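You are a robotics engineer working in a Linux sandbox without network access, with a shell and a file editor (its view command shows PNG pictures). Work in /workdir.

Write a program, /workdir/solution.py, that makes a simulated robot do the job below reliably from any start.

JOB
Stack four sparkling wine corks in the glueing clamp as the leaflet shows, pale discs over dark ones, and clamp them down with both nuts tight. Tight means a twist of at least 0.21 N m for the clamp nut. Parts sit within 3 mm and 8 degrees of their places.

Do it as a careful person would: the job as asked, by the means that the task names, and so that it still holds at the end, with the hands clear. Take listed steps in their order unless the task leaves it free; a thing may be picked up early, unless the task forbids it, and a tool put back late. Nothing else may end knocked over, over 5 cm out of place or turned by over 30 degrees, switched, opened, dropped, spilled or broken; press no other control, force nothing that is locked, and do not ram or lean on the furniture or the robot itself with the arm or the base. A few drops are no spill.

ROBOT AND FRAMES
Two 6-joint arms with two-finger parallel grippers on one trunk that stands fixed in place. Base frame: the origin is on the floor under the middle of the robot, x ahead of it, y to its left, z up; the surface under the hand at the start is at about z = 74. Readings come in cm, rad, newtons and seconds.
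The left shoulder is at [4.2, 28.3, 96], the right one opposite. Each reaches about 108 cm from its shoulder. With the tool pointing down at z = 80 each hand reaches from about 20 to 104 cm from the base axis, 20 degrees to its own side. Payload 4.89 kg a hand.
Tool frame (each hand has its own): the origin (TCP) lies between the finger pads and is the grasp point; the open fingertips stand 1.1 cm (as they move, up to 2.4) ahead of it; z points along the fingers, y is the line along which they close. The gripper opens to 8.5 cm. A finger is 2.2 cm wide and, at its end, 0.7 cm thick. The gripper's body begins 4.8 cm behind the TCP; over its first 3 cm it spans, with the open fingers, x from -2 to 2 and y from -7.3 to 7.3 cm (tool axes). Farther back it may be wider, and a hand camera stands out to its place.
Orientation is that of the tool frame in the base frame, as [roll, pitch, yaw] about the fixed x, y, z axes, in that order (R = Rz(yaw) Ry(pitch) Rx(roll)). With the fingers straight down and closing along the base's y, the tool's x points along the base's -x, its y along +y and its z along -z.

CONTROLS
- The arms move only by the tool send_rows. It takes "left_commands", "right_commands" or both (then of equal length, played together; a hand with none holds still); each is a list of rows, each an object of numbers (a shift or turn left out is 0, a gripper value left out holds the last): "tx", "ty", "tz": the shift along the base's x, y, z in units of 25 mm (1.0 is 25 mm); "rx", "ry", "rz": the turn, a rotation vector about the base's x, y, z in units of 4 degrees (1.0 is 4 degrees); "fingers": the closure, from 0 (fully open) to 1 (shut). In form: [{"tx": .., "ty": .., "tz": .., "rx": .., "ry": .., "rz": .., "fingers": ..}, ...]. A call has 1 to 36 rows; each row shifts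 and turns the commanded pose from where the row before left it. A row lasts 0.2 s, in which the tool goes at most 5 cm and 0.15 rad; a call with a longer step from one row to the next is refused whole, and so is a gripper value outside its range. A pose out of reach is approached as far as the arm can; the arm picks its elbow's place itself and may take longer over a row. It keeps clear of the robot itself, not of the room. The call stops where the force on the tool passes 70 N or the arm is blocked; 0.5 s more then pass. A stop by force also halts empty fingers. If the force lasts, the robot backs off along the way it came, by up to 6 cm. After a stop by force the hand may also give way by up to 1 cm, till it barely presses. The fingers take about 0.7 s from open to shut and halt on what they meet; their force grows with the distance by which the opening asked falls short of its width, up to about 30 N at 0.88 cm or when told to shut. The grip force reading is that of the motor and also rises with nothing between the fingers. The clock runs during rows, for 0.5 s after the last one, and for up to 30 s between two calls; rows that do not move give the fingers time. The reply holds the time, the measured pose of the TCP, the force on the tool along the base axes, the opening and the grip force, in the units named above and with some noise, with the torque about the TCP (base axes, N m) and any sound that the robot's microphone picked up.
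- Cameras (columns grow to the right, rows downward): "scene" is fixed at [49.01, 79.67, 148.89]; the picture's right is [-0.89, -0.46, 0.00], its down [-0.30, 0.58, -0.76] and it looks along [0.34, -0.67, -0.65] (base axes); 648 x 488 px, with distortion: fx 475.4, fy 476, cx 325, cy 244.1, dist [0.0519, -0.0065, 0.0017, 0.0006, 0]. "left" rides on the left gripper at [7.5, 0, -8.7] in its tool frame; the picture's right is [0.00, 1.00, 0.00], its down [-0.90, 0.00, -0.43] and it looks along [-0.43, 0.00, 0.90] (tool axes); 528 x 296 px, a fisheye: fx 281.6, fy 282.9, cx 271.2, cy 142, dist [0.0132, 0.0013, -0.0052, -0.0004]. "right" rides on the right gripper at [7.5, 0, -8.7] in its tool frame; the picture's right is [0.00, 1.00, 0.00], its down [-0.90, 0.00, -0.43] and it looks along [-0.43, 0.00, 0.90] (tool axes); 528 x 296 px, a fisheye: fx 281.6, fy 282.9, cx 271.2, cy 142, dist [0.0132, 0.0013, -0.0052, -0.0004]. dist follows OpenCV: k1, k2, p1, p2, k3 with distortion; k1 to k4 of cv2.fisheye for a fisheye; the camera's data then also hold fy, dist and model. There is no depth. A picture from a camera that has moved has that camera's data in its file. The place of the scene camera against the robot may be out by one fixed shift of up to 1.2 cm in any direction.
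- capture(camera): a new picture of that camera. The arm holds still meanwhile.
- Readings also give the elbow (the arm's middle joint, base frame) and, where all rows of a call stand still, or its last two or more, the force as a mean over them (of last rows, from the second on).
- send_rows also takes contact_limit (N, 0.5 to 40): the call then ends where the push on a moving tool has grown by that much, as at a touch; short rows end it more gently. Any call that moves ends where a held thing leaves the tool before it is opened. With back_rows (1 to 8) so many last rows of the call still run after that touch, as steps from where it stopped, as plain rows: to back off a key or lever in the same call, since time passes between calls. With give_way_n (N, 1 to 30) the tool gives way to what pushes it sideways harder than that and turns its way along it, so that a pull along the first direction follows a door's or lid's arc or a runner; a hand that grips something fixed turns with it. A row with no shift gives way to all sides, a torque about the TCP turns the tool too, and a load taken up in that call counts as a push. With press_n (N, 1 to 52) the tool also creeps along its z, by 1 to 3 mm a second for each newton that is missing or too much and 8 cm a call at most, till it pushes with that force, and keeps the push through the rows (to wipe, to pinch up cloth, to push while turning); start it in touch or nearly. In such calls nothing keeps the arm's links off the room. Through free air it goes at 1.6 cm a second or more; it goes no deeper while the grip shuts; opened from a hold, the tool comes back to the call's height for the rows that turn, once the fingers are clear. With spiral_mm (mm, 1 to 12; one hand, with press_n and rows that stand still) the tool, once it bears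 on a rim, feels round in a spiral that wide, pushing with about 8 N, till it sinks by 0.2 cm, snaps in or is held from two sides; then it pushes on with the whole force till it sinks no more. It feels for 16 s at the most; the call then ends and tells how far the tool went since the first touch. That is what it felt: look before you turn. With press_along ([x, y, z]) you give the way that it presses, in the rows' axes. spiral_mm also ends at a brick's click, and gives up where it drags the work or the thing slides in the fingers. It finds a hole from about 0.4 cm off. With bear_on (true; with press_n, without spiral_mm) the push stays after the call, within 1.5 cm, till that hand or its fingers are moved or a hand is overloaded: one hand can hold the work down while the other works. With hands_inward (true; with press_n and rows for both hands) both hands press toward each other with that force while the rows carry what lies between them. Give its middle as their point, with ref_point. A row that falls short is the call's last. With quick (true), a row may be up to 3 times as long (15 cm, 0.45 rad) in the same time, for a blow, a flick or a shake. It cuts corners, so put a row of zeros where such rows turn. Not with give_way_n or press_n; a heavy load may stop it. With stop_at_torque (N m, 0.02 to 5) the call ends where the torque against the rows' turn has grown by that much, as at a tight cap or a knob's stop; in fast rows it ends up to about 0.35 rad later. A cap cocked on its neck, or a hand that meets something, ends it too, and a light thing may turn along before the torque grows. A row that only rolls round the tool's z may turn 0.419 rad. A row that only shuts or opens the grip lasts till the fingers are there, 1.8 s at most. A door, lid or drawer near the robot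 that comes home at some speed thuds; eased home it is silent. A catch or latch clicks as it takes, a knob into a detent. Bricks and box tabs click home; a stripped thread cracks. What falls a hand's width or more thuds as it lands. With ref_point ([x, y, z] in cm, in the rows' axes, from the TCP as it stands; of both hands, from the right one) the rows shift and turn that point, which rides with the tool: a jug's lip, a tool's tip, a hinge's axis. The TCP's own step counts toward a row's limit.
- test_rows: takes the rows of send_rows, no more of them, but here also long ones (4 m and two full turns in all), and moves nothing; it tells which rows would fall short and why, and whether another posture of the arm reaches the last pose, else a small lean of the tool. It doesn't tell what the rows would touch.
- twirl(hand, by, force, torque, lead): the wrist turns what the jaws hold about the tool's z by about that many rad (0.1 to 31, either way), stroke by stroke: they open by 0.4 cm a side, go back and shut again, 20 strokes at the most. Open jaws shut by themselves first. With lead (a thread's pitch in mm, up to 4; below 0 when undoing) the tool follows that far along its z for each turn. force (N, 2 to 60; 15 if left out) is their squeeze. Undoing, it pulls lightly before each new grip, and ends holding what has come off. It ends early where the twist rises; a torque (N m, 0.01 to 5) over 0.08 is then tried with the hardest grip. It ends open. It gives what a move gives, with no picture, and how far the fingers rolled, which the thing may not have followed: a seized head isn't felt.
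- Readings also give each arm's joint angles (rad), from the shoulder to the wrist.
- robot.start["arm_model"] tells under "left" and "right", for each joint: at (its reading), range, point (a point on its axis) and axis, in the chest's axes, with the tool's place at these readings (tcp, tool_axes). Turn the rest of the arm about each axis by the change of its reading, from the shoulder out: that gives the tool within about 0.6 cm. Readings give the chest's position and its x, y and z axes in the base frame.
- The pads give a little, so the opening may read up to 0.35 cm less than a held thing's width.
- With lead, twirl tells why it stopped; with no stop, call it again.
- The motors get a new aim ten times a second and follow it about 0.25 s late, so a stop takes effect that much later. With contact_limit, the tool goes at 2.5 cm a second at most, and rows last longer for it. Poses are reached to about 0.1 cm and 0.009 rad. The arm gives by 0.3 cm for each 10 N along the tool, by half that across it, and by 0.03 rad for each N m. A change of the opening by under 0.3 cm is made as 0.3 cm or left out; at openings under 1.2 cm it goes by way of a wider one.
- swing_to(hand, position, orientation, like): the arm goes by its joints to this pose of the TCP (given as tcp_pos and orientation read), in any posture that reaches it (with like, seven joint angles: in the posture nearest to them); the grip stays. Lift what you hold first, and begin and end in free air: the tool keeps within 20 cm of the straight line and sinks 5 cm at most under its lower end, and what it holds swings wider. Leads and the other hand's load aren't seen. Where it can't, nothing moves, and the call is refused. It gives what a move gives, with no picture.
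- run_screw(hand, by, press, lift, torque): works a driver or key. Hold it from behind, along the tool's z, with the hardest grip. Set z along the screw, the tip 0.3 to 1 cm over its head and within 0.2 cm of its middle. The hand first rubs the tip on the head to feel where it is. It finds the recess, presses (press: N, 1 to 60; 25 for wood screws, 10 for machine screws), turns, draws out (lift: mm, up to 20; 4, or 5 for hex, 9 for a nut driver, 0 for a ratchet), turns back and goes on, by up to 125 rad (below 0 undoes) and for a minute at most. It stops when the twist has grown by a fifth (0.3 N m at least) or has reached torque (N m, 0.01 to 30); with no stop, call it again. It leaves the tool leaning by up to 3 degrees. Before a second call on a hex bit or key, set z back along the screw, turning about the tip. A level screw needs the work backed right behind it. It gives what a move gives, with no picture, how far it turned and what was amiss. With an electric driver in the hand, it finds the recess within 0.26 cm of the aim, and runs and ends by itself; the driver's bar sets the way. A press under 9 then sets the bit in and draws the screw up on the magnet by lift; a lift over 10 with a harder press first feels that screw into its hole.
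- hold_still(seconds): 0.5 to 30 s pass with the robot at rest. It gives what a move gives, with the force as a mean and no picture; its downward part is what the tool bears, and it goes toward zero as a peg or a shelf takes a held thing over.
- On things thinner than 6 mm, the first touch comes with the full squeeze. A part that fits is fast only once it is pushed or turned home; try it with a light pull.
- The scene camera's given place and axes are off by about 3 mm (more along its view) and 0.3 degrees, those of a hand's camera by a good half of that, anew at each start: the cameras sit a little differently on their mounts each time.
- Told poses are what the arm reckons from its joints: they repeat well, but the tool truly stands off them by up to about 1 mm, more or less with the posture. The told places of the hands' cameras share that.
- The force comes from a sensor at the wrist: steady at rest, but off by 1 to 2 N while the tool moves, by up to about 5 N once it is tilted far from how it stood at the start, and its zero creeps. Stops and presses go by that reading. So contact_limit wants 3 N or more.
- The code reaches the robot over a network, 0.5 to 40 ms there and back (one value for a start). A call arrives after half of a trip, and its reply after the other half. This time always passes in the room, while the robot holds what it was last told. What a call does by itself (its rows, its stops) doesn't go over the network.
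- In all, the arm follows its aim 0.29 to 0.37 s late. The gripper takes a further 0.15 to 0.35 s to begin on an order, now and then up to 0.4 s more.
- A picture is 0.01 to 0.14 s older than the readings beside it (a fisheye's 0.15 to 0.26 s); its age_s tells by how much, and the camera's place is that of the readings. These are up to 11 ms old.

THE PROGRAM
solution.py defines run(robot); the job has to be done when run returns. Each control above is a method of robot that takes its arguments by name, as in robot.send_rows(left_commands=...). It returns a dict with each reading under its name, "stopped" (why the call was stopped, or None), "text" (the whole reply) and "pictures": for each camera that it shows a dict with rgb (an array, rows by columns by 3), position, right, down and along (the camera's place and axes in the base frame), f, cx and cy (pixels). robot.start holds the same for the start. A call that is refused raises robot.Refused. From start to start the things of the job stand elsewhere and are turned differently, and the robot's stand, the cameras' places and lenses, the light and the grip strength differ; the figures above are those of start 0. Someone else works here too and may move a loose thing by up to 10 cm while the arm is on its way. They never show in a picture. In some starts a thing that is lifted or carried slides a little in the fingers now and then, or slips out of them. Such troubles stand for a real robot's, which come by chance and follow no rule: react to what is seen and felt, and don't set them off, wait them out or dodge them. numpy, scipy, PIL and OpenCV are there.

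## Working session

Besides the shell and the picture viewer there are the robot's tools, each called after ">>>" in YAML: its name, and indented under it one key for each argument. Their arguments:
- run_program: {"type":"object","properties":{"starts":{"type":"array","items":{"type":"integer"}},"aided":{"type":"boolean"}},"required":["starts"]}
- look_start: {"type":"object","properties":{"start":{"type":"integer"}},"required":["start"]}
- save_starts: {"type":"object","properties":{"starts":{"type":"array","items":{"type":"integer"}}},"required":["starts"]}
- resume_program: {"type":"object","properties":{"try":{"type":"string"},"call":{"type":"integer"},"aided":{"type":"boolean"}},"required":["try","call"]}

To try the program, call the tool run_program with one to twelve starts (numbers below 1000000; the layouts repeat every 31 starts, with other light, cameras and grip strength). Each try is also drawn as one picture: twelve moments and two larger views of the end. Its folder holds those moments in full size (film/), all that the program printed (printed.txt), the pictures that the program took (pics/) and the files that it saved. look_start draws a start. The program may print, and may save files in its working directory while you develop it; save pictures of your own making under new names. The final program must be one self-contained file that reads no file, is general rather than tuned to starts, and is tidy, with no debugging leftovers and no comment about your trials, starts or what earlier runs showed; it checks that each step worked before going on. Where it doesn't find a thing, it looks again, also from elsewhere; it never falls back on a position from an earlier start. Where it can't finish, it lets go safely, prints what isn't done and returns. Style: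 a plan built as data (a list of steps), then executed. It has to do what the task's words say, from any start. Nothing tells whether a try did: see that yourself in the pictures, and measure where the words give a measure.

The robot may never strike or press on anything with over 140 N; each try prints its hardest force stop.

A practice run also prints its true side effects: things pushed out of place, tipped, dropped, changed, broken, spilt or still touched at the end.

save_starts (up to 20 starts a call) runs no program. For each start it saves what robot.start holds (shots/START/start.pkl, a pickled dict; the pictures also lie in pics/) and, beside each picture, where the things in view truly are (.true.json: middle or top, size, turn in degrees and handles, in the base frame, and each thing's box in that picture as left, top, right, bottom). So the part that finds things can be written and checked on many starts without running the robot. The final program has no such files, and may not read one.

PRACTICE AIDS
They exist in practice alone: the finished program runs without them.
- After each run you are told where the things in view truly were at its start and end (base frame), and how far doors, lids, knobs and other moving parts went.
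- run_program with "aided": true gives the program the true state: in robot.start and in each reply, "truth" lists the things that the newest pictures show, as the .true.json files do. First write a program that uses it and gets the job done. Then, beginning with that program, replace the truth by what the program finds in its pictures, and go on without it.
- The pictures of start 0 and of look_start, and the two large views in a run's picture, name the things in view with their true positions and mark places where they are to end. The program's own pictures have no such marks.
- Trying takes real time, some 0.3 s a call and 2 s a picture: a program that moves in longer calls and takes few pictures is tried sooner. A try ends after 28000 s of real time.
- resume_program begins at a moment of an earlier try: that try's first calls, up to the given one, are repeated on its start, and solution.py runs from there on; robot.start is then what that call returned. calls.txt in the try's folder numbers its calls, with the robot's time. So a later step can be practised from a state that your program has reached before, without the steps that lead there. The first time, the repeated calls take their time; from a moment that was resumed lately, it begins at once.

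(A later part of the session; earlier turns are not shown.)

```bash
cd /workdir && sed -n 900,1400p solution.py
```

```text
    """The heights spread out by about this radius."""
    steps = round(radius / CELL)
    corners = round(0.414 * steps)
    heights = cv2.dilate(heights, np.ones((2 * corners + 1, 2 * corners + 1), np.uint8))
    return cv2.dilate(heights, round_kernel(CELL), iterations=steps - corners)


class Relief:
    """The heights of all that stands on the table, but for the things, cages and studs left out."""

    def __init__(self, bench, without=(), margin=MARGINS[0]):
        self.heights, self.margin = bench.fixed.astype(np.float32), margin
        for slab in bench.slabs.values():
            if slab not in without:
                self.add_slab(slab)
        for xy in bench.pedestals():
            self.add_round(xy, PEDESTAL_RADIUS, PEDESTAL_TOP)
        for part in bench.parts:
            if part not in without:
                self.add_round(part.xy, max(distance(point, part.xy) for point in part.body()), part.top + 0.2)
        if "base" in bench.slabs and bench.base not in without:
            self.add_clamp(bench, without)

    def add(self, xy, extent, outside, top):
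        (x0, x1), (y0, y1) = cells([xy - extent - 1.0, xy + extent + 1.0])
        window = self.heights[x0:x1, y0:y1]
        np.maximum(window, np.where(outside(GRID[x0:x1, y0:y1]) < self.margin, top, TABLE), out=window)

    def add_round(self, xy, radius, top):
        self.add(xy, radius, lambda points: np.linalg.norm(points - xy, axis=-1) - radius, top)

    def add_slab(self, slab):
        extent = math.hypot(*slab.size[:2]) / 2
        if slab.kind == "cork tray":
            self.add(slab.xy, extent, slab.outside, CORK_TRAY_FLOOR)
            self.add(slab.xy, extent, lambda points: np.abs(slab.outside(points) + 0.5) - 0.5, slab.top)
        else:
            self.add(slab.xy, extent, slab.outside, slab.top)

    def add_clamp(self, bench, without):
        for along, stack in zip(CAGES, bench.stacks):
            if along not in without:
                for sign in itertools.product((-1, 1), repeat=2):
                    self.add_round(bench.base.point(*(np.multiply(sign, PIN_OFFSET) + [along, 0])), 0.2, PIN_TOP + 0.2)
                for kind in stack:
                    self.add_round(bench.base.point(along), GRIP[kind][0] / 2, SEAT[kind] + HEIGHT[kind])
        for along in STUDS:
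            if along not in without:
                self.add_round(bench.base.point(along), 1.5 if bench.bar_on else 0.4, STUD_TOP + 0.3)
        if bench.bar_on:
            self.add_slab(seated(bench.base, "bar", 0.0))

    def add_arm(self, arm, pose):
        for point in (*arm.links(pose), pose.p, (pose.p + pose.wrist) / 2, pose.p + pose.axes @ CAMERA_PLACE):
            self.add_round(point[:2], LINK_RADIUS, TALL)
        return self

    @cached_property
    def wide(self):
        """The heights with room to spare, for travelling."""
        return grown(self.heights, 1.0) + 0.8

    @cached_property
    def widest(self):
        """The heights that the middles of the arm's links must stay above."""
        return grown(self.heights, LINK_RADIUS) + LINK_RADIUS

    def under(self, pose, shape, travelling=False):
        """The room under a shape that rides on the tool."""
        return height_above(self.wide if travelling else self.heights, pose.p + shape @ pose.axes.T)


def height_above(heights, points):
    return float((points[:, 2] - heights[cells(points)]).min())


@dataclass(eq=False)
class Arm:
    """The geometry of an arm; its wrist lies aside of its plane, toward the robot's middle."""
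    shoulder: np.ndarray

    def facing(self, wrist):
        offset = wrist[:2] - self.shoulder[:2]
        return bearing(offset) + np.sign(self.shoulder[1]) * math.degrees(math.asin(WRIST_ASIDE / math.hypot(*offset)))

    def links(self, pose):
        """Points in the wrist's three joints and in the forearm."""
        wrist = pose.wrist
        (x, y), (a, b, c) = heading(self.facing(wrist)), pose.axes[:, 2]
        second = wrist - WRIST_LINK * unit(np.array([-c * x, -c * y, a * x + b * y]))
        first = second + np.sign(self.shoulder[1]) * WRIST_ASIDE * np.array([-y, x, 0.0])
        return np.array([wrist, second, first, *(first + share * (self.shoulder - first) for share in (0.1, 0.2))])

    def roll(self, pose):
        """About how far the wrist is rolled from its middle position."""
        return wrap(pose.yaw - self.facing(pose.wrist))

    def unwound(self, pose):
        """The same pose, its yaw counted as the wrist has to roll to it."""
        return replace(pose, yaw=self.facing(pose.wrist) + self.roll(pose))

    def slack(self, pose):
        """How much longer the arm could stretch in this pose; below zero where it is out of reach."""
        wrist, second, first = self.links(pose)[:3]
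        roll = math.degrees(math.acos(np.clip((second - wrist) @ pose.axes[:, 0] / WRIST_LINK, -1.0, 1.0)))
        return LONGEST_SPAN - float(np.linalg.norm(first - self.shoulder)) if roll < WIDEST_ROLL else -99.0

    def ease(self, pose, relief, travelling=False):
        """How far the arm stays within its reach, and its links clear of things."""
        leeway = 0.6 if travelling else MARGINS[0] - relief.margin
        return min(self.slack(pose) + leeway, height_above(relief.widest, self.links(pose)))

    def room(self, pose, relief, shape, travelling=False):
        """The same with this shape on its tool."""
        ease = self.ease(pose, relief, travelling)
        return ease if ease < -1.0 else min(ease, relief.under(pose, shape, travelling))

    def drawn_in(self, pose, slack):
        """The pose, taken toward the shoulder if it has less slack than this."""
        by = np.clip(slack - self.slack(pose), 0.0, slack + 4.0)
        return pose.shifted(by * unit(self.shoulder[:2] - pose.wrist[:2]))

    def route(self, start, goal, relief, shape):
        """The corners of a clear and low way from one pose to the other. Near a cramped one, less room will do."""
        def passable(pose, near):
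            return self.ease(pose, relief, True) >= least_ease and (relief.under(pose, shape, True) >= 0.0 or any(
                distance(pose.p, end.p) < near[end] and relief.under(pose, shape) >= tight[end] for end in near))

        start, goal = self.unwound(start), self.unwound(goal)
        least_ease = min(0.0, *(self.ease(end, relief, True) - 0.05 for end in (start, goal)))
        tight = {end: min(0.0, relief.under(end, shape) - 0.05) for end in (start, goal)}
        cramped = {end: 2.5 for end in tight if relief.under(end, shape, True) < 0.0}
        detours = sorted(itertools.product((-1, 0, 2, 4.5, 7, 10, 14), (-0.4, 2, 4, 7, 14)), key=sum)
        for near, (rise, slack) in itertools.product((cramped, *(dict.fromkeys(tight, r) for r in (2.5, 15))), detours):
            ends = [pose if rise < 0 else pose.at(max(start.p[2], goal.p[2]) + rise) for pose in (start, goal)]
            corners = [start, *(self.drawn_in(pose, slack) for pose in ends), goal]
            legs = list(zip(corners, corners[1:]))
            if all(passable(pose, near) for a, b in legs for pose in a.way_to(b, 1.5)):
                return [b for a, b in legs if np.linalg.norm(b.p - a.p) > 0.01] or [goal]
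        raise Trouble("there is no clear way for the hand")


# ---------------------------------------------------------------- moving the hands

MOST_ROWS = 36
ROW_SHIFT = 2.5
ROW_TURN = 4.0
STILL = {"tx": 0.0}


class Hand:
    """An arm with its gripper and camera. Both hands share the newest readings."""

    def __init__(self, robot, side, readings):
        self.robot, self.side, self.readings = robot, side, readings
        self.arm = Arm(np.add(robot.start["arm_model"][side]["point"][0], robot.start["chest position"]))
        self.mount_error = np.zeros(6)
        self.base = None
        self.held = None
        self.load = []
        self.offset = np.zeros(3)
        self.origin = None

    def reading(self, name):
        return np.array(self.readings[f"{self.side}_{name}"], float)

    @property
    def width(self):
        return float(self.reading("grip_width"))

    @property
    def axes(self):
        return Rotation.from_euler("xyz", self.reading("orientation")).as_matrix()

    @property
    def pose(self):
        axes = self.axes
        yaw = bearing(axes[:, 1]) - 90
        lean = bearing([-axes[2, 2], axes[:2, 2] @ heading(yaw)])
        return self.arm.unwound(Pose(self.reading("tcp_pos"), yaw, lean))

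    def shape(self, opening=None):
        """Points on the hand and its load, in the tool frame."""
        points = hand_points(round(min(self.width, FULL_OPENING) if opening is None else opening, 1))
        return np.concatenate([points, *self.load])

    def rows(self, way):
        """The rows that lead through these poses, from where the hand is."""
        rows, p, axes = [], self.reading("tcp_pos"), self.axes
        for pose in way:
            turn = Rotation.from_matrix(pose.axes @ axes.T).as_rotvec(degrees=True)
            values = [*(pose.p - p) / ROW_SHIFT, *turn / ROW_TURN]
            rows.append(dict(zip(("tx", "ty", "tz", "rx", "ry", "rz"), map(float, values))))
            p, axes = pose.p, pose.axes
        return rows

    def call(self, control, **arguments):
        """Calls a control of the robot and tells why it stopped, if it did."""
        self.readings.update(getattr(self.robot, control)(**arguments))
        stopped = self.readings["stopped"]
        if stopped and "left the tool" in stopped:
            self.held, self.load = None, []
            raise Trouble("the part slipped out of the fingers")
        return stopped

    def send(self, rows, **options):
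        for first in range(0, len(rows), MOST_ROWS):
            stopped = self.call("send_rows", **{f"{self.side}_commands": rows[first:first + MOST_ROWS]}, **options)
            if stopped:
                return stopped
        return None

    def move(self, *corners, opening=None):
        """Goes through these poses, pausing at each, and comes to rest in the last."""
        for ahead in (corners, corners[-1:]):
            way = [self.pose]
            for corner in ahead:
                way += way[-1].way_to(self.arm.unwound(corner), 4.0)
                way.append(way[-1])
            rows = self.rows(way[1:]) + [STILL]
            if opening is not None:
                rows[0]["fingers"] = 1.0 - opening / FULL_OPENING
            stopped = self.send(rows)
            off = np.linalg.norm(self.pose.p - way[-1].p)
            if stopped or not 0.4 < off < 2.0:
                break
        if stopped or off > 0.6:
            raise Trouble(f"the {self.side} hand did not arrive: {stopped or 'it fell short'}")

    def travel(self, goal, relief, opening=None):
        """The fingers go to this opening on the way, or beforehand if they are too wide for the goal."""
        if opening is not None and opening < self.width and relief.under(goal, self.shape()) < 0.0:
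            self.grip(opening)
        shape = np.concatenate([self.shape(), self.shape(opening)])
        self.move(*self.arm.route(self.pose, goal, relief, shape), opening=opening)

    def lift(self, height):
        """Goes up till the fingertips and the load are above this height, straight as far as the arm reaches."""
        pose = self.pose
        goal = pose.shifted(z=height - (pose.p + self.shape() @ pose.axes.T)[:, 2].min())
        if goal.p[2] > pose.p[2]:
            self.send(self.rows(pose.way_to(goal, 4.0)))
            self.move(self.arm.drawn_in(goal, 0.5))

    def feel(self, goal, straight):
        """Comes down to the pose, the last so much straight, till it meets something; tells how far short."""
        goal = self.arm.unwound(goal)
        corner = goal.at(min(goal.p[2] + straight, self.pose.p[2]))
        self.send(self.rows(self.pose.way_to(corner, 0.5) + corner.way_to(goal, 0.4)), contact_limit=6.0)
        return float(np.linalg.norm(self.pose.p - goal.p))

    def work_in(self, goal):
        """Feels round for the opening and presses on gently; tells how far the hand stays above the pose."""
        self.send([STILL] * 3, press_n=8.0, press_along=[0.0, 0.0, -1.0], spiral_mm=3.5)
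        return self.pose.p[2] - goal.p[2]

    def touch(self, pose, within, force=3.0):
        """Comes down slowly past the pose till it pushes so hard; tells how far above the pose that was."""
        above = pose.shifted(z=within)
        self.move(above)
        self.send(self.rows(above.way_to(pose.shifted(z=-within), 0.08)), contact_limit=force)
        excess = self.pose.p[2] - pose.p[2]
        self.move(above)
        return excess

    def grip(self, width):
        self.send([{"fingers": float(np.clip(1.0 - width / FULL_OPENING, 0.0, 1.0))}])

    def hold(self, thing):
        """Shuts the fingers on the thing. One that has fallen may settle between them."""
        width = grip_width(thing, self.pose.yaw)
        least, most = (min(HEIGHT[thing.kind], 2.4) - 0.2, width + 0.4) if thing.tilt else (width - 0.16, width + 0.16)
        self.grip(0.0)
        if not least <= self.width <= most:
            raise Trouble(f"the fingers did not shut on the {thing.kind}")
        self.carry(thing)

    def carry(self, thing):
        pose = self.pose
        self.held, self.load = thing, [(thing.body() - pose.p) @ pose.axes]
        self.offset = (at_height(thing.xy, thing.foot) - pose.p) @ pose.axes * [1.0, 0.0, 1.0]

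    def placing(self, thing, pose):
        """The pose, shifted so that what the hand holds comes to stand where this thing does."""
        return pose if thing.tilt else replace(pose, p=at_height(thing.xy, thing.foot) - pose.axes @ self.offset)

    def release(self, opening=None):
        self.grip(opening or self.width + GRIP_PLAY)
        self.held, self.load = None, []

    def back_out(self):
        self.release(GAUGE_OPENING)
        self.lift(STUD_TOP + MOUTH_GAP)

    def rise(self, by):
        self.move(self.pose.shifted(z=by))

    def look(self, past=()):
        """A view from the hand's camera, which leaves out the hand itself and these things."""
        picture = self.robot.capture(camera=self.side)["pictures"][self.side]
        pose = self.pose
        outlines = [box_points([box], 1.5) for box in hand_boxes(min(self.width, FULL_OPENING)) if box[2][1] > -8.0]
        own = [pose.p + points @ pose.axes.T for points in outlines + self.load]
        return View(picture, own + [thing.body() for thing in past], self.mount_error)


def slide(hands, slab, goal):
    """The hands take the slab that they hold along the table."""
    count = 2 + math.ceil(max(distance(slab.point(along), goal.point(along)) for along in STUDS) / 0.8)
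    commands = {}
    for hand in hands:
        pose = hand.pose
        spot = slab.local(pose.p[:2])
        way = [Pose(at_height(step.point(*spot), pose.p[2]), pose.yaw + step.yaw - slab.yaw, pose.lean)
               for step in slab.way_to(goal, min(count, MOST_ROWS))]
        commands[f"{hand.side}_commands"] = hand.rows(way)
    hands[0].call("send_rows", **commands)


# ---------------------------------------------------------------- planning grasps

LEANS = (0, 10, -10, 20, -20, 27, -27, 34, -34, 41, -41, 44, 47)
RIGHTING_LEANS = (-56, -45, -30, -15, 0, 15, 30, 45)
ALL_YAWS = tuple(range(0, 360, 10))
LOOK_RISE = 6.0
STUD_WIDTH = 0.8
STUD_RISE = 7.5
NUT_RISE = 2.5
NUDGE_GAP = 0.6
RELAY_COST = 100.0

# Rolls and heights from which a camera looks at one part, to learn how it sits on its mount.
CALIBRATION_LOOKS = ((-120, 8.0), (0, 8.0), (120, 8.0), (60, 15.0))


@dataclass(eq=False)
class Site:
    """A thing where it is to be taken or left: from how high, at which yaws, and what is no obstacle then."""
    thing: object
    rise: float
    yaws: tuple
    without: tuple
    floor: float = -np.inf
    aside: float = 0.0

    def pose(self, yaw, lean):
        """The grasp here with the yaw that is nearest to this one."""
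        if self.yaws is not ALL_YAWS:
            yaw += min((wrap(suited - yaw) for suited in self.yaws), key=abs)
        return grasp(self.thing, yaw, lean, self.floor).shifted(self.aside * heading(self.thing.yaw))


def table_site(thing):
    yaws = (thing.yaw, thing.yaw + 180) if thing.has_yaw else ALL_YAWS
    floor = TABLE + SLAB_SIZE["disc tray"][2] if thing.foot == PEDESTAL_TOP else thing.foot
    return Site(thing, LOOK_RISE, yaws, (thing,), floor)


def fallen_sites(part):
    """Ways to grip a fallen part, the surest first: square to it, with a deep bite, and at its middle."""
    site = table_site(part)
    for yaws, bite, aside in itertools.product((site.yaws, ALL_YAWS), BITES, (0.0, 0.8)):
        yield replace(site, yaws=yaws, floor=part.middle[2] - bite - 0.1, aside=aside)


def righting_turns(part, yaw):
    """The changes of lean that stand a fallen part up, if it is gripped at this yaw; none if that is by its ends."""
    sign = round(heading(yaw - part.yaw)[0]) if part.has_yaw else 1
    return sign * part.tilt, sign * (part.tilt - PERIOD[part.kind])


def clamp_site(base, kind, along):
    """The fingers close across the base, so that they pass between the pins."""
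    thing = seated(base, kind, along)
    mouth = STUD_TOP if kind in ("bar", "nut") else PIN_TOP
    yaws = ALL_YAWS if kind == "nut" else (base.yaw, base.yaw + 180)
    return Site(thing, mouth + MOUTH_GAP - thing.foot, yaws, (along,))


def stud_pinch(base, along, yaw, lean):
    """Low enough not to tip the base, and high enough for the stud's end to clear the palm."""
    return pinch(at_height(base.point(along), STUD_TOP - 5.2), STUD_TOP - 6.6, STUD_WIDTH, yaw, lean)


def nut_pinch(base, along, yaw):
    return pinch(at_height(base.point(along), STUD_TOP), SEAT["nut"] + 0.25, 2 * RADIUS, yaw, 0.0)


def gauge_pinch(base, along, height, yaw, lean):
    """The lower corners of the fingertips come down to this height, on either side of this place."""
    return pinch(at_height(base.point(along), height + 0.5 * heading(abs(lean))[1]), height, 2 * RADIUS, yaw, lean)


def nudged(bar, along, travel):
    """The bar after this place along it has been pushed so far across; friction holds back its other end."""
    lever = (bar.size[0] / 4) ** 2
    shift = travel / (1.0 + along ** 2 / lever)
    return bar.moved([*shift * heading(bar.yaw + 90), math.degrees(shift * along / lever)])


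def beside(bar, along, side, yaw, lean):
    """The pose in which the shut fingers stand on this side of the bar, just clear of it."""
    pose = poke(bar.point(along), TABLE + 0.3, yaw, lean)
    points = pose.p + hand_points(0.0) @ pose.axes.T
    overlap = (-side * bar.local(points[points[:, 2] < bar.top + 0.2, :2])[1]).max() + bar.size[1] / 2
    return pose.shifted(side * (overlap + NUDGE_GAP) * heading(bar.yaw + 90))


def slide_cost(change):
    return math.hypot(*change[:2]) + 0.15 * abs(change[2])


@dataclass(eq=False)
class StudHold:
    hand: Hand
    along: float
    pose: Pose


@dataclass(eq=False)
class Transfer:
    hand: Hand
    source: Site
    pick: Pose
    target: Site
    place: Pose
    cost: float


class Planner:
    """Finds hands and poses for the bench as it is now. After setbacks it varies its choices."""

    def __init__(self, bench, hands, setbacks=0, margin=MARGINS[0]):
        self.bench, self.hands = bench, hands
        self.relief = lru_cache(None)(lambda *without: Relief(bench, without, margin))
        self.grasps = lru_cache(None)(self.find_grasps)
        self.whim = partial(np.random.default_rng(setbacks).uniform, 0.0, 8.0 * setbacks)

    def clear(self, hand, pose, rise, width, relief):
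        """Whether the open hand can come down to this pose from so high."""
        shape = hand_points(width + GRIP_PLAY)
        return all(hand.arm.room(pose.shifted(z=z), relief, shape) >= 0 for z in (rise, 0.0))

    def find_grasps(self, hand, site, lean):
        poses = (hand.arm.unwound(site.pose(yaw, lean)) for yaw in site.yaws)
        relief = self.relief(*site.without)
        return [pose for pose in poses if self.clear(hand, pose, site.rise, grip_width(site.thing, pose.yaw), relief)]

    def leans(self, site):
        """The leans at which a hand can grip at this site."""
        return [lean for lean in LEANS if any(self.grasps(hand, site, lean) for hand in self.hands)]

    def strains(self, hand, site, lean):
        """The grasps at this site, each with a cost for being near the arm's limits."""
        return [(pose, 5.0 * max(1.5 - hand.arm.slack(pose.shifted(z=site.rise)), 0.0)
                 + max(abs(hand.arm.roll(pose)) - 120, 0) / 8 + self.whim()) for pose in self.grasps(hand, site, lean)]

    def direct(self, source, target, leans=LEANS):
        """The best way to take the thing straight to the target. It stays level, as the lean is kept."""
        found = []
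        for lean, hand in itertools.product(leans, self.hands):
            if found and abs(lean) > min(transfer.cost for transfer in found):
                break
            places, cost = self.strains(hand, target, lean), abs(lean) + self.whim()
            picks = self.strains(hand, source, lean) if places else ()
            for (pick, first), (place, second) in itertools.product(picks, places):
                strain = first + second + abs(pick.yaw - place.yaw) / 30
                found.append(Transfer(hand, source, pick, target, place, cost + strain))
        return min(found, key=lambda transfer: transfer.cost, default=None)

    def free_sites(self, thing, goal, keep_off=()):
        """Sites for the thing with room all round, those on the way to the goal first."""
        relief = Relief(self.bench, (thing,))
        for slab in keep_off:
            relief.add_slab(slab)
        if "disc" in thing.kind and not thing.tilt:
            for xy in sorted(self.bench.pedestals(), key=lambda xy: distance(xy, goal)):
                if all(distance(xy, part.xy) > 3.5 for part in self.bench.parts):
                    yield table_site(Part(thing.kind, at_height(xy, PEDESTAL_TOP)))
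        taken, cramped = (grown(relief.heights, room) > TABLE for room in (2.5, 6.5 if thing.tilt else 2.5))
        grid, (near, far) = GRID[::10, ::10][~taken[::10, ::10]], self.bench.rim
        costs = np.linalg.norm(grid - thing.xy, axis=1) / 2 + np.linalg.norm(grid - goal, axis=1)
        for xy in grid[np.argsort(costs + 25.0 * cramped[cells(grid)], kind="stable")]:
            spots = ([replace(thing, xy=xy, yaw=thing.yaw + turn) for turn in range(0, 180, 30)]
                     if thing.kind == "bar" else [replace(thing, p=at_height(xy, TABLE))])
            for spot in spots:
                body = spot.body()[:, :2]
                if not taken[cells(body)].any() and ((body > near + 3.0) & (body < far - 3.0)).all():
                    yield table_site(spot)

    def relay(self, source, goal, onward, keep_off=()):
        """A transfer to a free site from which it can go on; onward tells the cost of that."""
        best, leans = None, self.leans(source)
        for site in itertools.islice(self.free_sites(source.thing, goal, keep_off), 120):
            site = replace(site, without=source.without)
            second = onward(site)
            first = second is not None and self.direct(source, site, leans)
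            if first:
                first.cost += second + 25.0 * ("disc" in site.thing.kind and site.thing.foot == TABLE)
                best = min(best or first, first, key=lambda transfer: transfer.cost)
                if first.cost < 25.0:
```

```bash
cd /workdir && sed -n 1400,1720p solution.py
```

```text
                if first.cost < 25.0:
                    break
        if best is None:
            raise Trouble(f"the {source.thing.kind} is out of reach")
        return best

    def next_transfer(self, things, targets):
        """The next transfer for the first target, with the things shared out among all targets."""
        sources = [table_site(thing) for thing in things]
        offers = [[self.direct(source, target) for source in sources] for target in targets]
        costs = [[(offer.cost if offer else RELAY_COST) + distance(source.thing.xy, target.thing.xy) ** 2 / 500
                  for offer, source in zip(row, sources)] for row, target in zip(offers, targets)]
        chosen = dict(zip(*optimize.linear_sum_assignment(costs))).get(0, np.argmin(costs[0]))

        def onward(site):
            transfer = self.direct(site, targets[0])
            return transfer and transfer.cost

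        return offers[0][chosen] or self.relay(sources[chosen], targets[0].thing.xy, onward)

    def landing(self, hand, thing, lean, yaw):
        """A free site where the hand can leave the thing with this lean, and its pose there, near this yaw."""
        goal = hand.arm.shoulder[:2] * [0.0, 0.4] + [80.0, 0.0]
        near = (site for site in self.free_sites(thing, goal) if distance(site.thing.xy, hand.arm.shoulder) < 90.0)
        for site in itertools.islice(near, 80):
            site = site if thing.kind == "bar" else replace(site, yaws=ALL_YAWS)
            places = [(pose, cost + abs(pose.yaw - yaw) / 30) for pose, cost in self.strains(hand, site, lean)]
            if places:
                return site, min(places, key=lambda place: place[1])[0]
        return None

    def righting(self, part):
        """A transfer to a free site, on which the lean changes so that the part comes upright, or nearly."""
        for source in fallen_sites(part):
            options = []
            for hand, lean in itertools.product(self.hands, RIGHTING_LEANS):
                for pick, strain in self.strains(hand, source, lean):
                    strain += 2 * abs(wrap(pick.yaw - part.yaw, 90)) * part.has_yaw
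                    for turn, end in itertools.product(righting_turns(part, pick.yaw), RIGHTING_LEANS):
                        options.append((strain + abs(lean + turn - end) + (abs(lean) + abs(end)) / 4, hand, pick, end))
            for _, hand, pick, end in sorted(options, key=lambda option: option[0])[:40]:
                landing = self.landing(hand, part, end, pick.yaw)
                if landing:
                    return Transfer(hand, source, pick, *landing, 0.0)
        raise Trouble(f"the fallen {part.kind} is out of reach")

    def nudge(self, bar):
        """A hand, a place along the bar, a pose beside it and a push that bring the bar to where it can be gripped."""
        barred = (self.relief(bar, self.bench.base).heights > TABLE) & (bar.outside(GRID) > 0.4)
        for along, travel, side in itertools.product((0.0, 12.5, -12.5), (6.0, 5.0, 4.0, 3.0, 2.0), (1, -1)):
            goal, push = nudged(bar, along, -side * travel), -side * (travel + NUDGE_GAP) * heading(bar.yaw + 90)
            free = not any(barred[cells(step.body())].any() for step in bar.way_to(goal, 3))
            leans = LEANS if free and self.leans(replace(table_site(goal), without=(bar,))) else ()
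            for lean, hand, yaw in itertools.product(leans, self.hands, ALL_YAWS):
                start = hand.arm.unwound(beside(bar, along, side, yaw, lean))
                way = [start.shifted(share * push) for share in np.linspace(0.0, 1.0, 5)]
                if all(self.clear(hand, pose, LOOK_RISE, 0.0, self.relief(bar)) for pose in way):
                    return hand, along, start, push
        raise Trouble("the bar is out of reach")

    def gauge(self, along, height):
        """A hand and a pose in which its fingers can feel across the clamp at this place."""
        for lean, hand, turn in itertools.product(LEANS, self.hands, (0, 180)):
            pose = gauge_pinch(self.bench.base, along, height, self.bench.base.yaw + turn, lean)
            if self.clear(hand, pose, STUD_TOP + MOUTH_GAP - height, GAUGE_OPENING - GRIP_PLAY, self.relief(along)):
                return hand, pose
        raise Trouble("the clamp is out of reach")

    def probe(self, along):
        """A hand and a pose in which its shut fingers come down on the pad of this cage."""
        xy = self.bench.base.point(along)
        for lean, hand in itertools.product((0, 10, 20), self.hands):
            pose = poke(xy, SEAT["bar"], hand.arm.facing(xy), lean)
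            if self.clear(hand, pose, STUD_TOP + MOUTH_GAP - SEAT["bar"], 0.0, self.relief(along)):
                return hand, pose
        raise Trouble("the clamp is out of reach")

    def nut_pose(self, base, along):
        """The hand that best reaches this stud from straight above, and its pose there."""
        poses = {hand: nut_pinch(base, along, hand.arm.facing(base.point(along))) for hand in self.hands}
        hand = max(self.hands, key=lambda hand: hand.arm.slack(poses[hand]))
        return hand, poses[hand]

    def nut_slack(self, base):
        return min(hand.arm.slack(pose.shifted(z=NUT_RISE)) for hand, pose in (self.nut_pose(base, s) for s in STUDS))

    def stud_holds(self, way, cleared):
        """The hands, each with a stud, a yaw and a lean, that can slide the base along this way.

        One hand will do where the base trails behind its stud, if the fingers close along the pull.
        """
        def holds(hand, along):
            for lean, turn in itertools.product((0, 12, 22, 30, 37, 43), (0, 20, -20, 40, -40, 65, -65, 90, -90)):
                yaw = hand.arm.facing(way[0].point(along)) + turn
                poses = [stud_pinch(base, along, yaw + base.yaw - way[0].yaw, lean) for base in (way[0], way[-1])]
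                if all(self.clear(hand, pose, STUD_RISE, STUD_WIDTH, relief)
                       for pose, relief in zip(poses, reliefs[along])):
                    yield StudHold(hand, along, poses[0])

        after = copy.copy(self.bench)
        after.slabs = {**after.slabs, "base": way[-1]}
        reliefs = {along: [Relief(bench, (along, *cleared)) for bench in (self.bench, after)] for along in STUDS}
        pairs = [pair for studs in (STUDS, STUDS[::-1])
                 for pair in itertools.product(*(itertools.islice(holds(*both), 8) for both in zip(self.hands, studs)))]
        for one, other in sorted(pairs, key=lambda pair: pair[0].pose.lean + pair[1].pose.lean):
            relief = Relief(self.bench, (other.along, *cleared)).add_arm(one.hand.arm, one.pose)
            if self.clear(other.hand, other.pose, STUD_RISE, STUD_WIDTH, relief):
                return [one, other]
        for hand, along in itertools.product(self.hands, STUDS):
            trail = way[-1].point(-along) - way[0].point(-along)
            ahead, aside = way[len(way) // 2].local(way[len(way) // 2].xy + trail)
            pull = bearing(way[-1].point(along) - way[0].point(along))
            for hold in holds(hand, along) if ahead * along > 0 and abs(aside) < 0.8 else ():
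                if abs(wrap(hold.pose.yaw + 90 - pull, 180)) < 25:
                    return [hold]
        return None

    def base_ways(self):
        """Ways of the base that bring both studs within reach, short ones first, each with what lies in it."""
        base = self.bench.base
        movable = [thing for thing in (*self.bench.parts, *self.bench.loose("bar")) if thing.foot == TABLE]
        barred = (grown(Relief(self.bench, (base, *movable)).heights, 1.0) > TABLE) & (base.outside(GRID) > 0.4)
        changes = [(*shift, turn) for shift in square(18.0, 1.0).reshape(-1, 2) for turn in range(-24, 25, 4)]
        for change in sorted(changes, key=slide_cost):
            way = base.way_to(base.moved(np.array(change)), 8)
            if self.nut_slack(way[-1]) < 1.5 or way[-1].body()[:, 0].min() < self.bench.rim[0, 0] + 2.0:
                continue
            if not any(barred[cells(slab.body())].any() for slab in way):
                gaps = {thing: [slab.outside(thing.body()[:, :2]).min() for slab in way] for thing in movable}
                blocking = [thing for thing in movable if min(gaps[thing][1:]) < min(1.5, gaps[thing][0] - 0.05)]
                clearing = sum(12.0 if thing.kind == "bar" else 5.0 for thing in blocking)
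                yield slide_cost(change) + clearing, way, blocking

    def base_move(self):
        """The best way for the base, what has to be cleared from it, and how the hands hold the studs."""
        for _, way, blocking in sorted(itertools.islice(self.base_ways(), 300), key=lambda option: option[0]):
            holds = self.stud_holds(way, blocking)
            if holds:
                return way, blocking, holds
        raise Trouble("there is no room to bring the clamp within reach")

    def calibration(self, hand):
        """Poses round a part of cork, which does not glint, and the parts that they show."""
        def near(part):
            return [other for other in corks if distance(other.xy, part.xy) < 9.0]

        corks = [part for part in self.bench.parts if part.kind not in SHINY]
        shape = hand_points(2 * RADIUS + GRIP_PLAY)
        costs = {part: distance(part.xy, hand.arm.shoulder) - 4 * len(near(part)) + 2 * self.whim() for part in corks}
        for part in sorted(corks, key=costs.get):
            poses = [Pose(at_height(part.xy, part.top + rise), hand.arm.facing(part.p) + roll)
                     for roll, rise in CALIBRATION_LOOKS]
            if all(hand.arm.room(pose, self.relief(), shape, True) >= 0.5 for pose in poses):
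                return poses, near(part)
        raise Trouble(f"the {hand.side} hand has nothing to look at")

    def close_looks(self, part):
        """The nearer hand, and poses from which it sees the part from several sides."""
        hand = min(self.hands, key=lambda hand: distance(part.xy, hand.arm.shoulder))
        options = sorted(itertools.product((16, 19, 23, 28), (0, 15, 30, 42), (0, 25, -25, 50, -50)),
                         key=lambda option: 3 * option[0] + option[1] / 2 + abs(option[2]) / 2)
        poses = []
        for yaw in hand.arm.facing(part.p) + np.array([-100, 0, 100]):
            tried = (aimed(part.middle, gap, yaw + turn, lean) for gap, lean, turn in options)
            poses += itertools.islice((pose for pose in tried if pose.p[2] > part.top + 3.0 and hand.arm.room(
                pose, self.relief(), hand_points(FULL_OPENING), True) >= 1.0), 1)
        return hand, poses

    def slab_look(self, hand, slab):
        """A pose from which the hand sees the whole slab, as nearly from its side as may be."""
        middle, shape = at_height(slab.xy, slab.top), hand.shape(None if hand.held else FULL_OPENING)
        options = itertools.product((25, 29, 34, 40), (0, 12, 25, 38), (0, 20, -20, 40, -40), (90, -90))
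        for gap, lean, turn, side in sorted(options, key=lambda o: 2 * o[0] + o[1] / 2 + abs(o[2]) / 2):
            pose = hand.arm.unwound(aimed(middle, gap, slab.yaw + side + turn, lean))
            if abs(hand.arm.roll(pose)) < 125 and hand.arm.room(pose, self.relief(), shape, True) >= 0.3:
                return pose
        raise Trouble(f"the {hand.side} hand cannot get a look at the {slab.kind}")


# ---------------------------------------------------------------- the job

PARK = {"left": Pose(np.array([42.0, 46.0, 102.0])), "right": Pose(np.array([38.0, -27.0, 102.0]))}

# Rounds of places (x, y, yaw, lean) from which the hands look over the table.
SURVEY_HEIGHT = TABLE + 23.0
SURVEYS = ({"left": [(70, 46, 0, 0), (85, 37, 0, 10), (83, 15, 0, 10), (70, 6, 0, 0)],
            "right": [(80, -8, 0, 10), (84, -27, 0, 10), (70, -22, 0, 0)]},
           {"left": [(76, 54, 15, 0), (88, 48, -20, 5), (76, 26, -10, 0), (86, 4, 15, 5)],
            "right": [(66, -8, 10, 0), (86, -18, 20, 5), (76, -31, -15, 0)]})

# The fingertips reach past a disc and may land on the stack, so that the disc falls the last bit.
DISC_DROP = 0.55
PITCH = 0.125

# The twist that is asked of a nut, in N m, by how often it has not been reached. Weak fingers slip at less.
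TIGHT_TORQUES = (0.3, 0.3, 0.3, 0.3, 0.27, 0.25, 0.25, *[0.23] * 6)


class Job:
    """The actions of which the plan is made. Each raises Trouble where it finds that it has not worked."""

    def __init__(self, robot):
        readings = dict(robot.start)
        self.hands = [Hand(robot, side, readings) for side in PARK]
        self.bench = Bench()
        self.setbacks = 0

    def planner(self, margin=MARGINS[0]):
        return Planner(self.bench, self.hands, self.setbacks, margin)

    def planned(self, method, *arguments):
        """What this method of the planner finds, with less room to spare if it must be."""
        with contextlib.suppress(Trouble):
            return method(self.planner(), *arguments)
        return method(self.planner(MARGINS[1]), *arguments)

    def go(self, hand, pose, opening=None):
        """Takes the hand to this pose, with the other one out of its way."""
        relief = Relief(self.bench)
        for other in self.hands:
            if other is not hand and np.linalg.norm(other.pose.p - PARK[other.side].p) > 1.0:
                other.travel(PARK[other.side], relief)
        hand.travel(pose, relief, opening)

    def park(self):
        for hand in self.hands:
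            hand.travel(PARK[hand.side], Relief(self.bench))

    # Looking

    def survey(self):
        """Looks over the table, and closer and again from elsewhere if something is missing."""
        views = []
        for stations in SURVEYS:
            for hand in self.hands:
                hand.base = None
                for x, y, yaw, lean in stations[hand.side]:
                    self.go(hand, Pose(np.array([x, y, SURVEY_HEIGHT]), yaw, lean), FULL_OPENING)
                    views.append(hand.look())
            self.bench.survey(views)
            lacking = [kind for kind in self.bench.missing() if kind in SLAB_SIZE]
            if self.bench.missing() and not lacking:
                self.hunt(views)
            if not self.bench.missing():
                return
        if lacking:
            raise Trouble(f"the {lacking[0]} is not to be seen")

    def inspect(self, suspect):
        """Looks from several sides at what may be a missing part; tells what it is and how sure that is."""
        hand, poses = self.planner().close_looks(suspect)
        views = []
        for pose in poses:
            self.go(hand, pose, FULL_OPENING)
            views.append(hand.look(self.bench.mounted()))
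        found = self.bench.identify(views, suspect.xy) if views else (suspect, 0.0)
        return found

    def hunt(self, views):
        """Takes the suspects for the missing parts that they look like from close by, the surest first."""
        found = []
        for suspect in self.bench.suspects(views):
            seen = any(distance(suspect.xy, part.xy) < 1.0 for part, _ in found)
            if len(found) < 8 and not seen and suspect.kind in self.bench.missing() and self.bench.is_free(suspect.xy):
                found.append(self.inspect(suspect))
                if found[-1][1] > 0.56:
                    self.bench.admit(found[-1][0])
        for part, sureness in sorted(found, key=lambda pair: -pair[1]):
            if sureness > (0.37 if part.kind in SHINY else 0.49) - 0.015 * self.setbacks:
                self.bench.admit(part)

    def calibrate(self, number):
        """Learns how the camera sits on its mount, by looking at the same parts from all round."""
        hand = self.hands[number]
        poses, parts = self.planner().calibration(hand)
        views = []
        for pose in poses:
            self.go(hand, pose, 2 * RADIUS + GRIP_PLAY)
            views.append(hand.look())
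        parts = [search(views, part, 1.0)[0] for part in parts]
        _, share, error = adjust(views, parts, (8, 4, 2, 2), 3.0, np.zeros(6))
        if share < 0.5:
            raise Trouble(f"the {hand.side} camera's pictures do not agree")
        hand.mount_error = error

    def slab_seen(self, hand, slab, reaches, leeway):
        """The slab as the hand sees it from where it is now."""
        seen, share = fit([hand.look(self.bench.mounted())], slab, reaches, leeway)
        if share < 0.3:
            raise Trouble(f"the {slab.kind} is not where it was")
        return seen

    def sight(self, hand, kind):
        """Looks at the whole slab from its side."""
        self.go(hand, self.planner().slab_look(hand, self.bench.slabs[kind]), FULL_OPENING)
        self.bench.add(self.slab_seen(hand, self.bench.slabs[kind], (10, 5, 3, 2), 3.0))
        return self.bench.slabs[kind]

    def sight_base(self, hand):
        hand.base = hand.base or self.sight(hand, "base")

    def slab_below(self, hand, slab, along):
        """The slab, shifted so that this place along it is where the hand sees it from close above."""
        seen = self.slab_seen(hand, slab, (6, 3, 2), 0.15)
        return replace(slab, xy=slab.xy + seen.point(along) - slab.point(along))

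    @staticmethod
    def part_below(hand, part):
        """The part as the hand sees it from close above."""
        views = [hand.look()]
        seen, sureness = search(views, part, 1.25)
        seen, share = fit(views, seen, (3, 2))
        if sureness < 0.42 or share < 0.3 or not tint_match(views, seen):
            raise Trouble(f"the {part.kind} is not where it was")
        return seen

    # Carrying

    def take(self, transfer):
        hand, site, thing = transfer.hand, transfer.source, transfer.source.thing
        bar = thing.kind == "bar" and self.sight(hand, "bar")
```

```bash
cd /workdir && sed -n 1720,2020p solution.py
```

```text
        bar = thing.kind == "bar" and self.sight(hand, "bar")
        self.go(hand, transfer.pick.shifted(z=site.rise), grip_width(thing, transfer.pick.yaw) + GRIP_PLAY)
        self.bench.remove(thing)
        self.bench.doubted.append(thing)
        seen = self.slab_below(hand, bar, 0.0) if bar else thing if thing.tilt else self.part_below(hand, thing)
        site = replace(site, thing=seen)
        pick = site.pose(transfer.pick.yaw, transfer.pick.lean)
        if hand.feel(pick, seen.top - seen.foot + 1.0) > 0.35:
            raise Trouble(f"the fingers met something on their way down to the {thing.kind}")
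        hand.hold(seen)
        self.bench.doubted.pop()
        hand.origin = site, pick
        hand.move(pick.shifted(z=site.rise))

    def set_down(self, hand, site, pose):
        """Leaves what the hand holds at a free site."""
        self.go(hand, pose.shifted(z=site.rise))
        hand.feel(hand.placing(site.thing, pose), 2.0)
        hand.release()
        hand.rise(site.rise)

    def shift(self, transfer):
        """Takes a thing to a free site; one that had fallen over is looked at anew."""
        self.take(transfer)
        self.set_down(transfer.hand, transfer.target, transfer.place)
        thing = transfer.target.thing
        if thing.tilt:
            thing, sureness = self.inspect(thing)
            if sureness < 0.33:
                raise Trouble(f"the {thing.kind} has rolled away")
        self.bench.add(thing)

    def nudge(self, bar):
        """Pushes the bar to where it can be gripped, and looks where it has gone."""
        hand, along, start, push = self.planned(Planner.nudge, bar)
        start = start.shifted(self.sight(hand, "bar").point(along) - bar.point(along))
        self.go(hand, start.shifted(z=LOOK_RISE), 0.0)
        if hand.feel(start, LOOK_RISE - 0.5) < 0.3:
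            hand.feel(start.shifted(push), 0.0)
        hand.rise(LOOK_RISE)
        self.survey()

    def fetch(self, kind, places):
        """Takes up a thing for the first of these places in the clamp, by way of free sites if need be."""
        for _ in range(6):
            things = self.bench.loose(kind)
            upright, fallen = ([thing for thing in things if bool(thing.tilt) == tipped] for tipped in (False, True))
            if not things:
                raise Trouble(f"no loose {kind} is to be seen")
            if fallen and (not upright or self.setbacks > 2):
                self.shift(self.planned(Planner.righting, fallen[self.setbacks % len(fallen)]))
                continue
            if kind == "bar" and not self.planner(MARGINS[1]).leans(table_site(things[0])):
                self.nudge(things[0])
                continue
            targets = [clamp_site(self.bench.base, kind, along) for along in places]
            transfer = self.planned(Planner.next_transfer, upright, targets)
            if transfer.target is targets[0]:
                self.sight_base(transfer.hand)
                if kind == "bar":
                    # In the hand it hides the base, so the close look has to come first.
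                    transfer.hand.base = self.hover(transfer, 0.0)
                self.take(transfer)
                return transfer
            self.shift(transfer)
        raise Trouble(f"the {kind} cannot be brought to the clamp")

    def hover(self, transfer, along):
        """Takes the hand over its place in the clamp; gives the base as it is seen from there."""
        hand = transfer.hand
        self.go(hand, transfer.place.shifted(z=transfer.target.rise), None if hand.held else FULL_OPENING)
        return hand.base if isinstance(hand.held, Slab) else self.slab_below(hand, hand.base, along)

    def insert(self, transfer, along):
        """Lowers what the hand holds onto its seat, and lets go of it there."""
        hand, kind = transfer.hand, transfer.target.thing.kind
        site = clamp_site(self.hover(transfer, along), kind, along)
        pose = hand.placing(site.thing, site.pose(transfer.place.yaw, transfer.place.lean))
        short = hand.feel(pose, site.rise - 0.9)
        if "disc" in kind:
            pose = pose.shifted(z=DISC_DROP)
        if hand.pose.p[2] - pose.p[2] > 0.3:
            short = hand.work_in(pose)
            if short > 0.85:
                raise Trouble(f"the {kind} does not go in")
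        if abs(hand.width - GRIP[kind][0]) > 0.45:
            raise Trouble(f"the {kind} has turned in the fingers")
        hand.release()
        hand.rise(site.rise)

    def gauge(self, along, height, width=CAGE_WIDTH):
        """Shuts a hand to this width across the clamp, just above this height; tells which, and if it met a part."""
        hand, pose = self.planner().gauge(along, height + 0.25)
        rise = STUD_TOP + MOUTH_GAP - height
        self.sight_base(hand)
        self.go(hand, pose.shifted(z=rise), GAUGE_OPENING)
        pose = gauge_pinch(self.slab_below(hand, hand.base, along), along, height + 0.25, pose.yaw, pose.lean)
        if hand.feel(pose, rise - 0.5) > 0.3:
            raise Trouble("something lies on the clamp")
        hand.grip(width)
        return hand, hand.width > width + 0.2

    def clear_off(self, kind, *place):
        """Takes away what has fallen onto the clamp, where the gauge meets it at this place."""
        (along, height), (hand, met) = place[:2], self.gauge(*place)
        if not met:
            hand.back_out()
            return
        base, pose = self.bench.base, hand.pose
        thing = (replace(base, kind=kind) if kind == "bar" else Part("body", at_height(base.point(along), TABLE), 90))
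        hand.origin = self.planner().landing(hand, thing, round(pose.lean), pose.yaw)
        if hand.origin:
            hand.grip(0.0)
            hand.carry(replace(thing, foot=height) if kind == "bar" else replace(thing, p=at_height(thing.xy, height)))
        raise Trouble("a part has fallen onto the clamp")

    def sits(self, kind, along):
        """Whether a thing of this kind has come to sit in its place after all."""
        seat = seated(self.bench.base, kind, along)
        self.clear_off(kind, along, seat.foot + (seat.size[2] if kind == "bar" else FACE[kind]) + 0.1)
        hand, met = self.gauge(along, seat.foot + (kind == "body"))
        hand.back_out()
        return met

    def press_stack(self, along):
        """Presses on the pad, and so feels whether all under it is there and lies flat; takes off one that jams."""
        hand, pose = self.planner().probe(along)
        self.sight_base(hand)
        self.go(hand, pose.shifted(z=STUD_TOP + MOUTH_GAP - SEAT["bar"]), 0.0)
        boss = self.slab_below(hand, hand.base, along).point(along)
        excess = hand.touch(poke(boss, SEAT["bar"], pose.yaw, pose.lean), 1.0, 10.0)
        hand.lift(STUD_TOP + MOUTH_GAP)
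        if excess > 0.3:
            self.clear_off("pad", along, SEAT["pad"])
        if abs(excess) > 0.3:
            raise Trouble("the stack is not of the right height")

    def install(self, kind, along):
        """Puts a thing of this kind into its cage or onto its studs."""
        if not (self.setbacks and self.sits(kind, along)):
            for place in self.bench.comb_places() if self.bench.missing() and self.setbacks % 2 else ():
                self.clear_off(kind, *place)
            self.insert(self.fetch(kind, [place for place in PLACES[kind] if place <= along]), along)
        if kind == "pad":
            self.press_stack(along)
        self.bench.installed(kind, along)

    # The clamp

    def bring_within_reach(self):
        """Slides the base by its studs till each can be reached from straight above."""
        for hand in self.hands:
            hand.base = None
        if self.planner().nut_slack(self.bench.base) >= 0.0:
            return
        way, blocking, holds = self.planner().base_move()
        for thing in blocking:
            self.shift(self.planned(Planner.relay, table_site(thing), thing.xy, lambda site: 0.0, way))
        hands = [hold.hand for hold in holds]
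        for hand in hands:
            self.sight_base(hand)
        self.park()
        for hold in holds:
            hand, along, pose = hold.hand, hold.along, hold.pose
            hand.travel(pose.shifted(z=STUD_RISE), Relief(self.bench), STUD_WIDTH + GRIP_PLAY)
            base = self.slab_below(hand, hand.base, along)
            if hand.feel(stud_pinch(base, along, pose.yaw, pose.lean), STUD_RISE - 0.5) > 0.5:
                raise Trouble("the fingers met something on their way down the stud")
        for hand in hands:
            hand.grip(0.0)
        slide(hands, self.bench.base, way[-1])
        self.bench.slabs["base"] = way[-1]
        for hand in hands:
            hand.release()
        for hand in hands:
            hand.rise(STUD_RISE)
        self.survey()
        if self.planner().nut_slack(self.bench.base) < 0.0:
            raise Trouble("the clamp is still too far off")

    def over_nut(self, along, opening):
        hand, pose = self.planner().nut_pose(self.bench.base, along)
        self.sight_base(hand)
        self.go(hand, pose.shifted(z=NUT_RISE), opening)
        return hand, nut_pinch(self.slab_below(hand, hand.base, along), along, pose.yaw)

    def turn_nut(self, along, angle, torque):
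        """Turns the nut on by at most this angle in rad; tells whether the twist rose to this torque."""
        hand, pose = self.over_nut(along, 2 * RADIUS + GRIP_PLAY)
        if hand.feel(pose.shifted(z=PITCH * angle / math.tau), NUT_RISE - 0.5) > 0.35:
            raise Trouble("the fingers do not get round the nut")
        stopped = hand.call("twirl", hand=hand.side, by=angle, lead=10 * PITCH, torque=torque)
        hand.rise(NUT_RISE)
        return bool(stopped) and "torque asked for" in stopped

    def gap_under_nut(self, along):
        """Feels how far the nut stands above the bar."""
        hand, pose = self.over_nut(along, 0.0)
        nut = 0.7 + hand.touch(poke(pose.p[:2], SEAT["nut"] + HEIGHT["nut"] + 0.7, pose.yaw), 1.0)
        inward = self.bench.base.point(along - math.copysign(3.5, along))
        hand.move(hand.pose.shifted(inward - pose.p[:2]))
        bar = hand.touch(poke(inward, SEAT["nut"], pose.yaw), 0.8)
        hand.rise(1.5)
        if abs(bar) > 0.55:
            raise Trouble("the bar does not lie on the pads")
        return nut - bar

    def run_nut_down(self, along):
        """Stops just short of the bar, which one nut alone would lever off the far stacks."""
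        for _ in range(7):
            gap = self.gap_under_nut(along)
            if gap < 0.08:
                return
            self.turn_nut(along, min(math.tau * (gap - 0.03) / PITCH, 14.5), TIGHT_TORQUES[0])
        raise Trouble("the nut does not run down its thread")

    def tighten(self):
        """Turns the nuts by turns, till each has twice held against the twist."""
        outcomes = {along: [] for along in STUDS}
        while any(held.count(True) < 2 for held in outcomes.values()):
            for along, held in outcomes.items():
                if held.count(False) == len(TIGHT_TORQUES):
                    raise Trouble("a nut does not come tight")
                if held.count(True) < 3:
                    held.append(self.turn_nut(along, 2.5, TIGHT_TORQUES[held.count(False)]))

    # After trouble

    def let_go(self):
        """Puts back what a hand holds, and lifts the open hands clear of the clamp."""
        for hand in self.hands:
            if not hand.held and hand.pose.p[2] < STUD_TOP + 4.0:
                hand.release(min(hand.width + GRIP_PLAY, GAUGE_OPENING))
            hand.lift(STUD_TOP + 4.0)
            if hand.held:
                self.set_down(hand, *hand.origin)

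    def recover(self):
        self.let_go()
        self.survey()


# ---------------------------------------------------------------- the plan

@dataclass
class Step:
    words: str
    action: object
    arguments: tuple = ()


STUD_ORDER = tuple(enumerate(PLACES["nut"], 1))
PLAN = [
    Step("find the clamp and the parts", Job.survey),
    *(Step(f"calibrate the {side} camera", Job.calibrate, (number,)) for number, side in enumerate(PARK)),
    Step("bring the clamp within reach", Job.bring_within_reach),
    *(Step(f"put a {kind} into cage {number}", Job.install, (kind, along))
      for kind in ("body", "dark disc", "pale disc", "pad") for number, along in enumerate(PLACES[kind], 1)),
    Step("keep the clamp within reach", Job.bring_within_reach),
    Step("lay the bar on the pads", Job.install, ("bar", 0.0)),
    *(Step(f"set a nut on stud {number}", Job.install, ("nut", along)) for number, along in STUD_ORDER),
    *(Step(f"run nut {number} down", Job.run_nut_down, (along,)) for number, along in STUD_ORDER),
    Step("tighten both nuts", Job.tighten),
    Step("take the hands clear", Job.park),
]
ATTEMPTS = 8


def perform(job, step, troubles):
    """Does the step, looking again and trying anew after trouble; tells whether it worked."""
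    for attempt in range(ATTEMPTS):
        try:
            job.setbacks = attempt
            if attempt:
                job.recover()
            step.action(job, *step.arguments)
            return True
        except troubles as trouble:
            print(f"{step.words}: {trouble}")
    return False


def run(robot):
    job, troubles = Job(robot), (Trouble, robot.Refused)
    for number, step in enumerate(PLAN):
        if not perform(job, step, troubles):
            with contextlib.suppress(*troubles):
                job.let_go()
                job.park()
            print("Not done: " + "; ".join(step.words for step in PLAN[number:]))
            return
    print("Done: four corks are stacked and both nuts are tight.")
```

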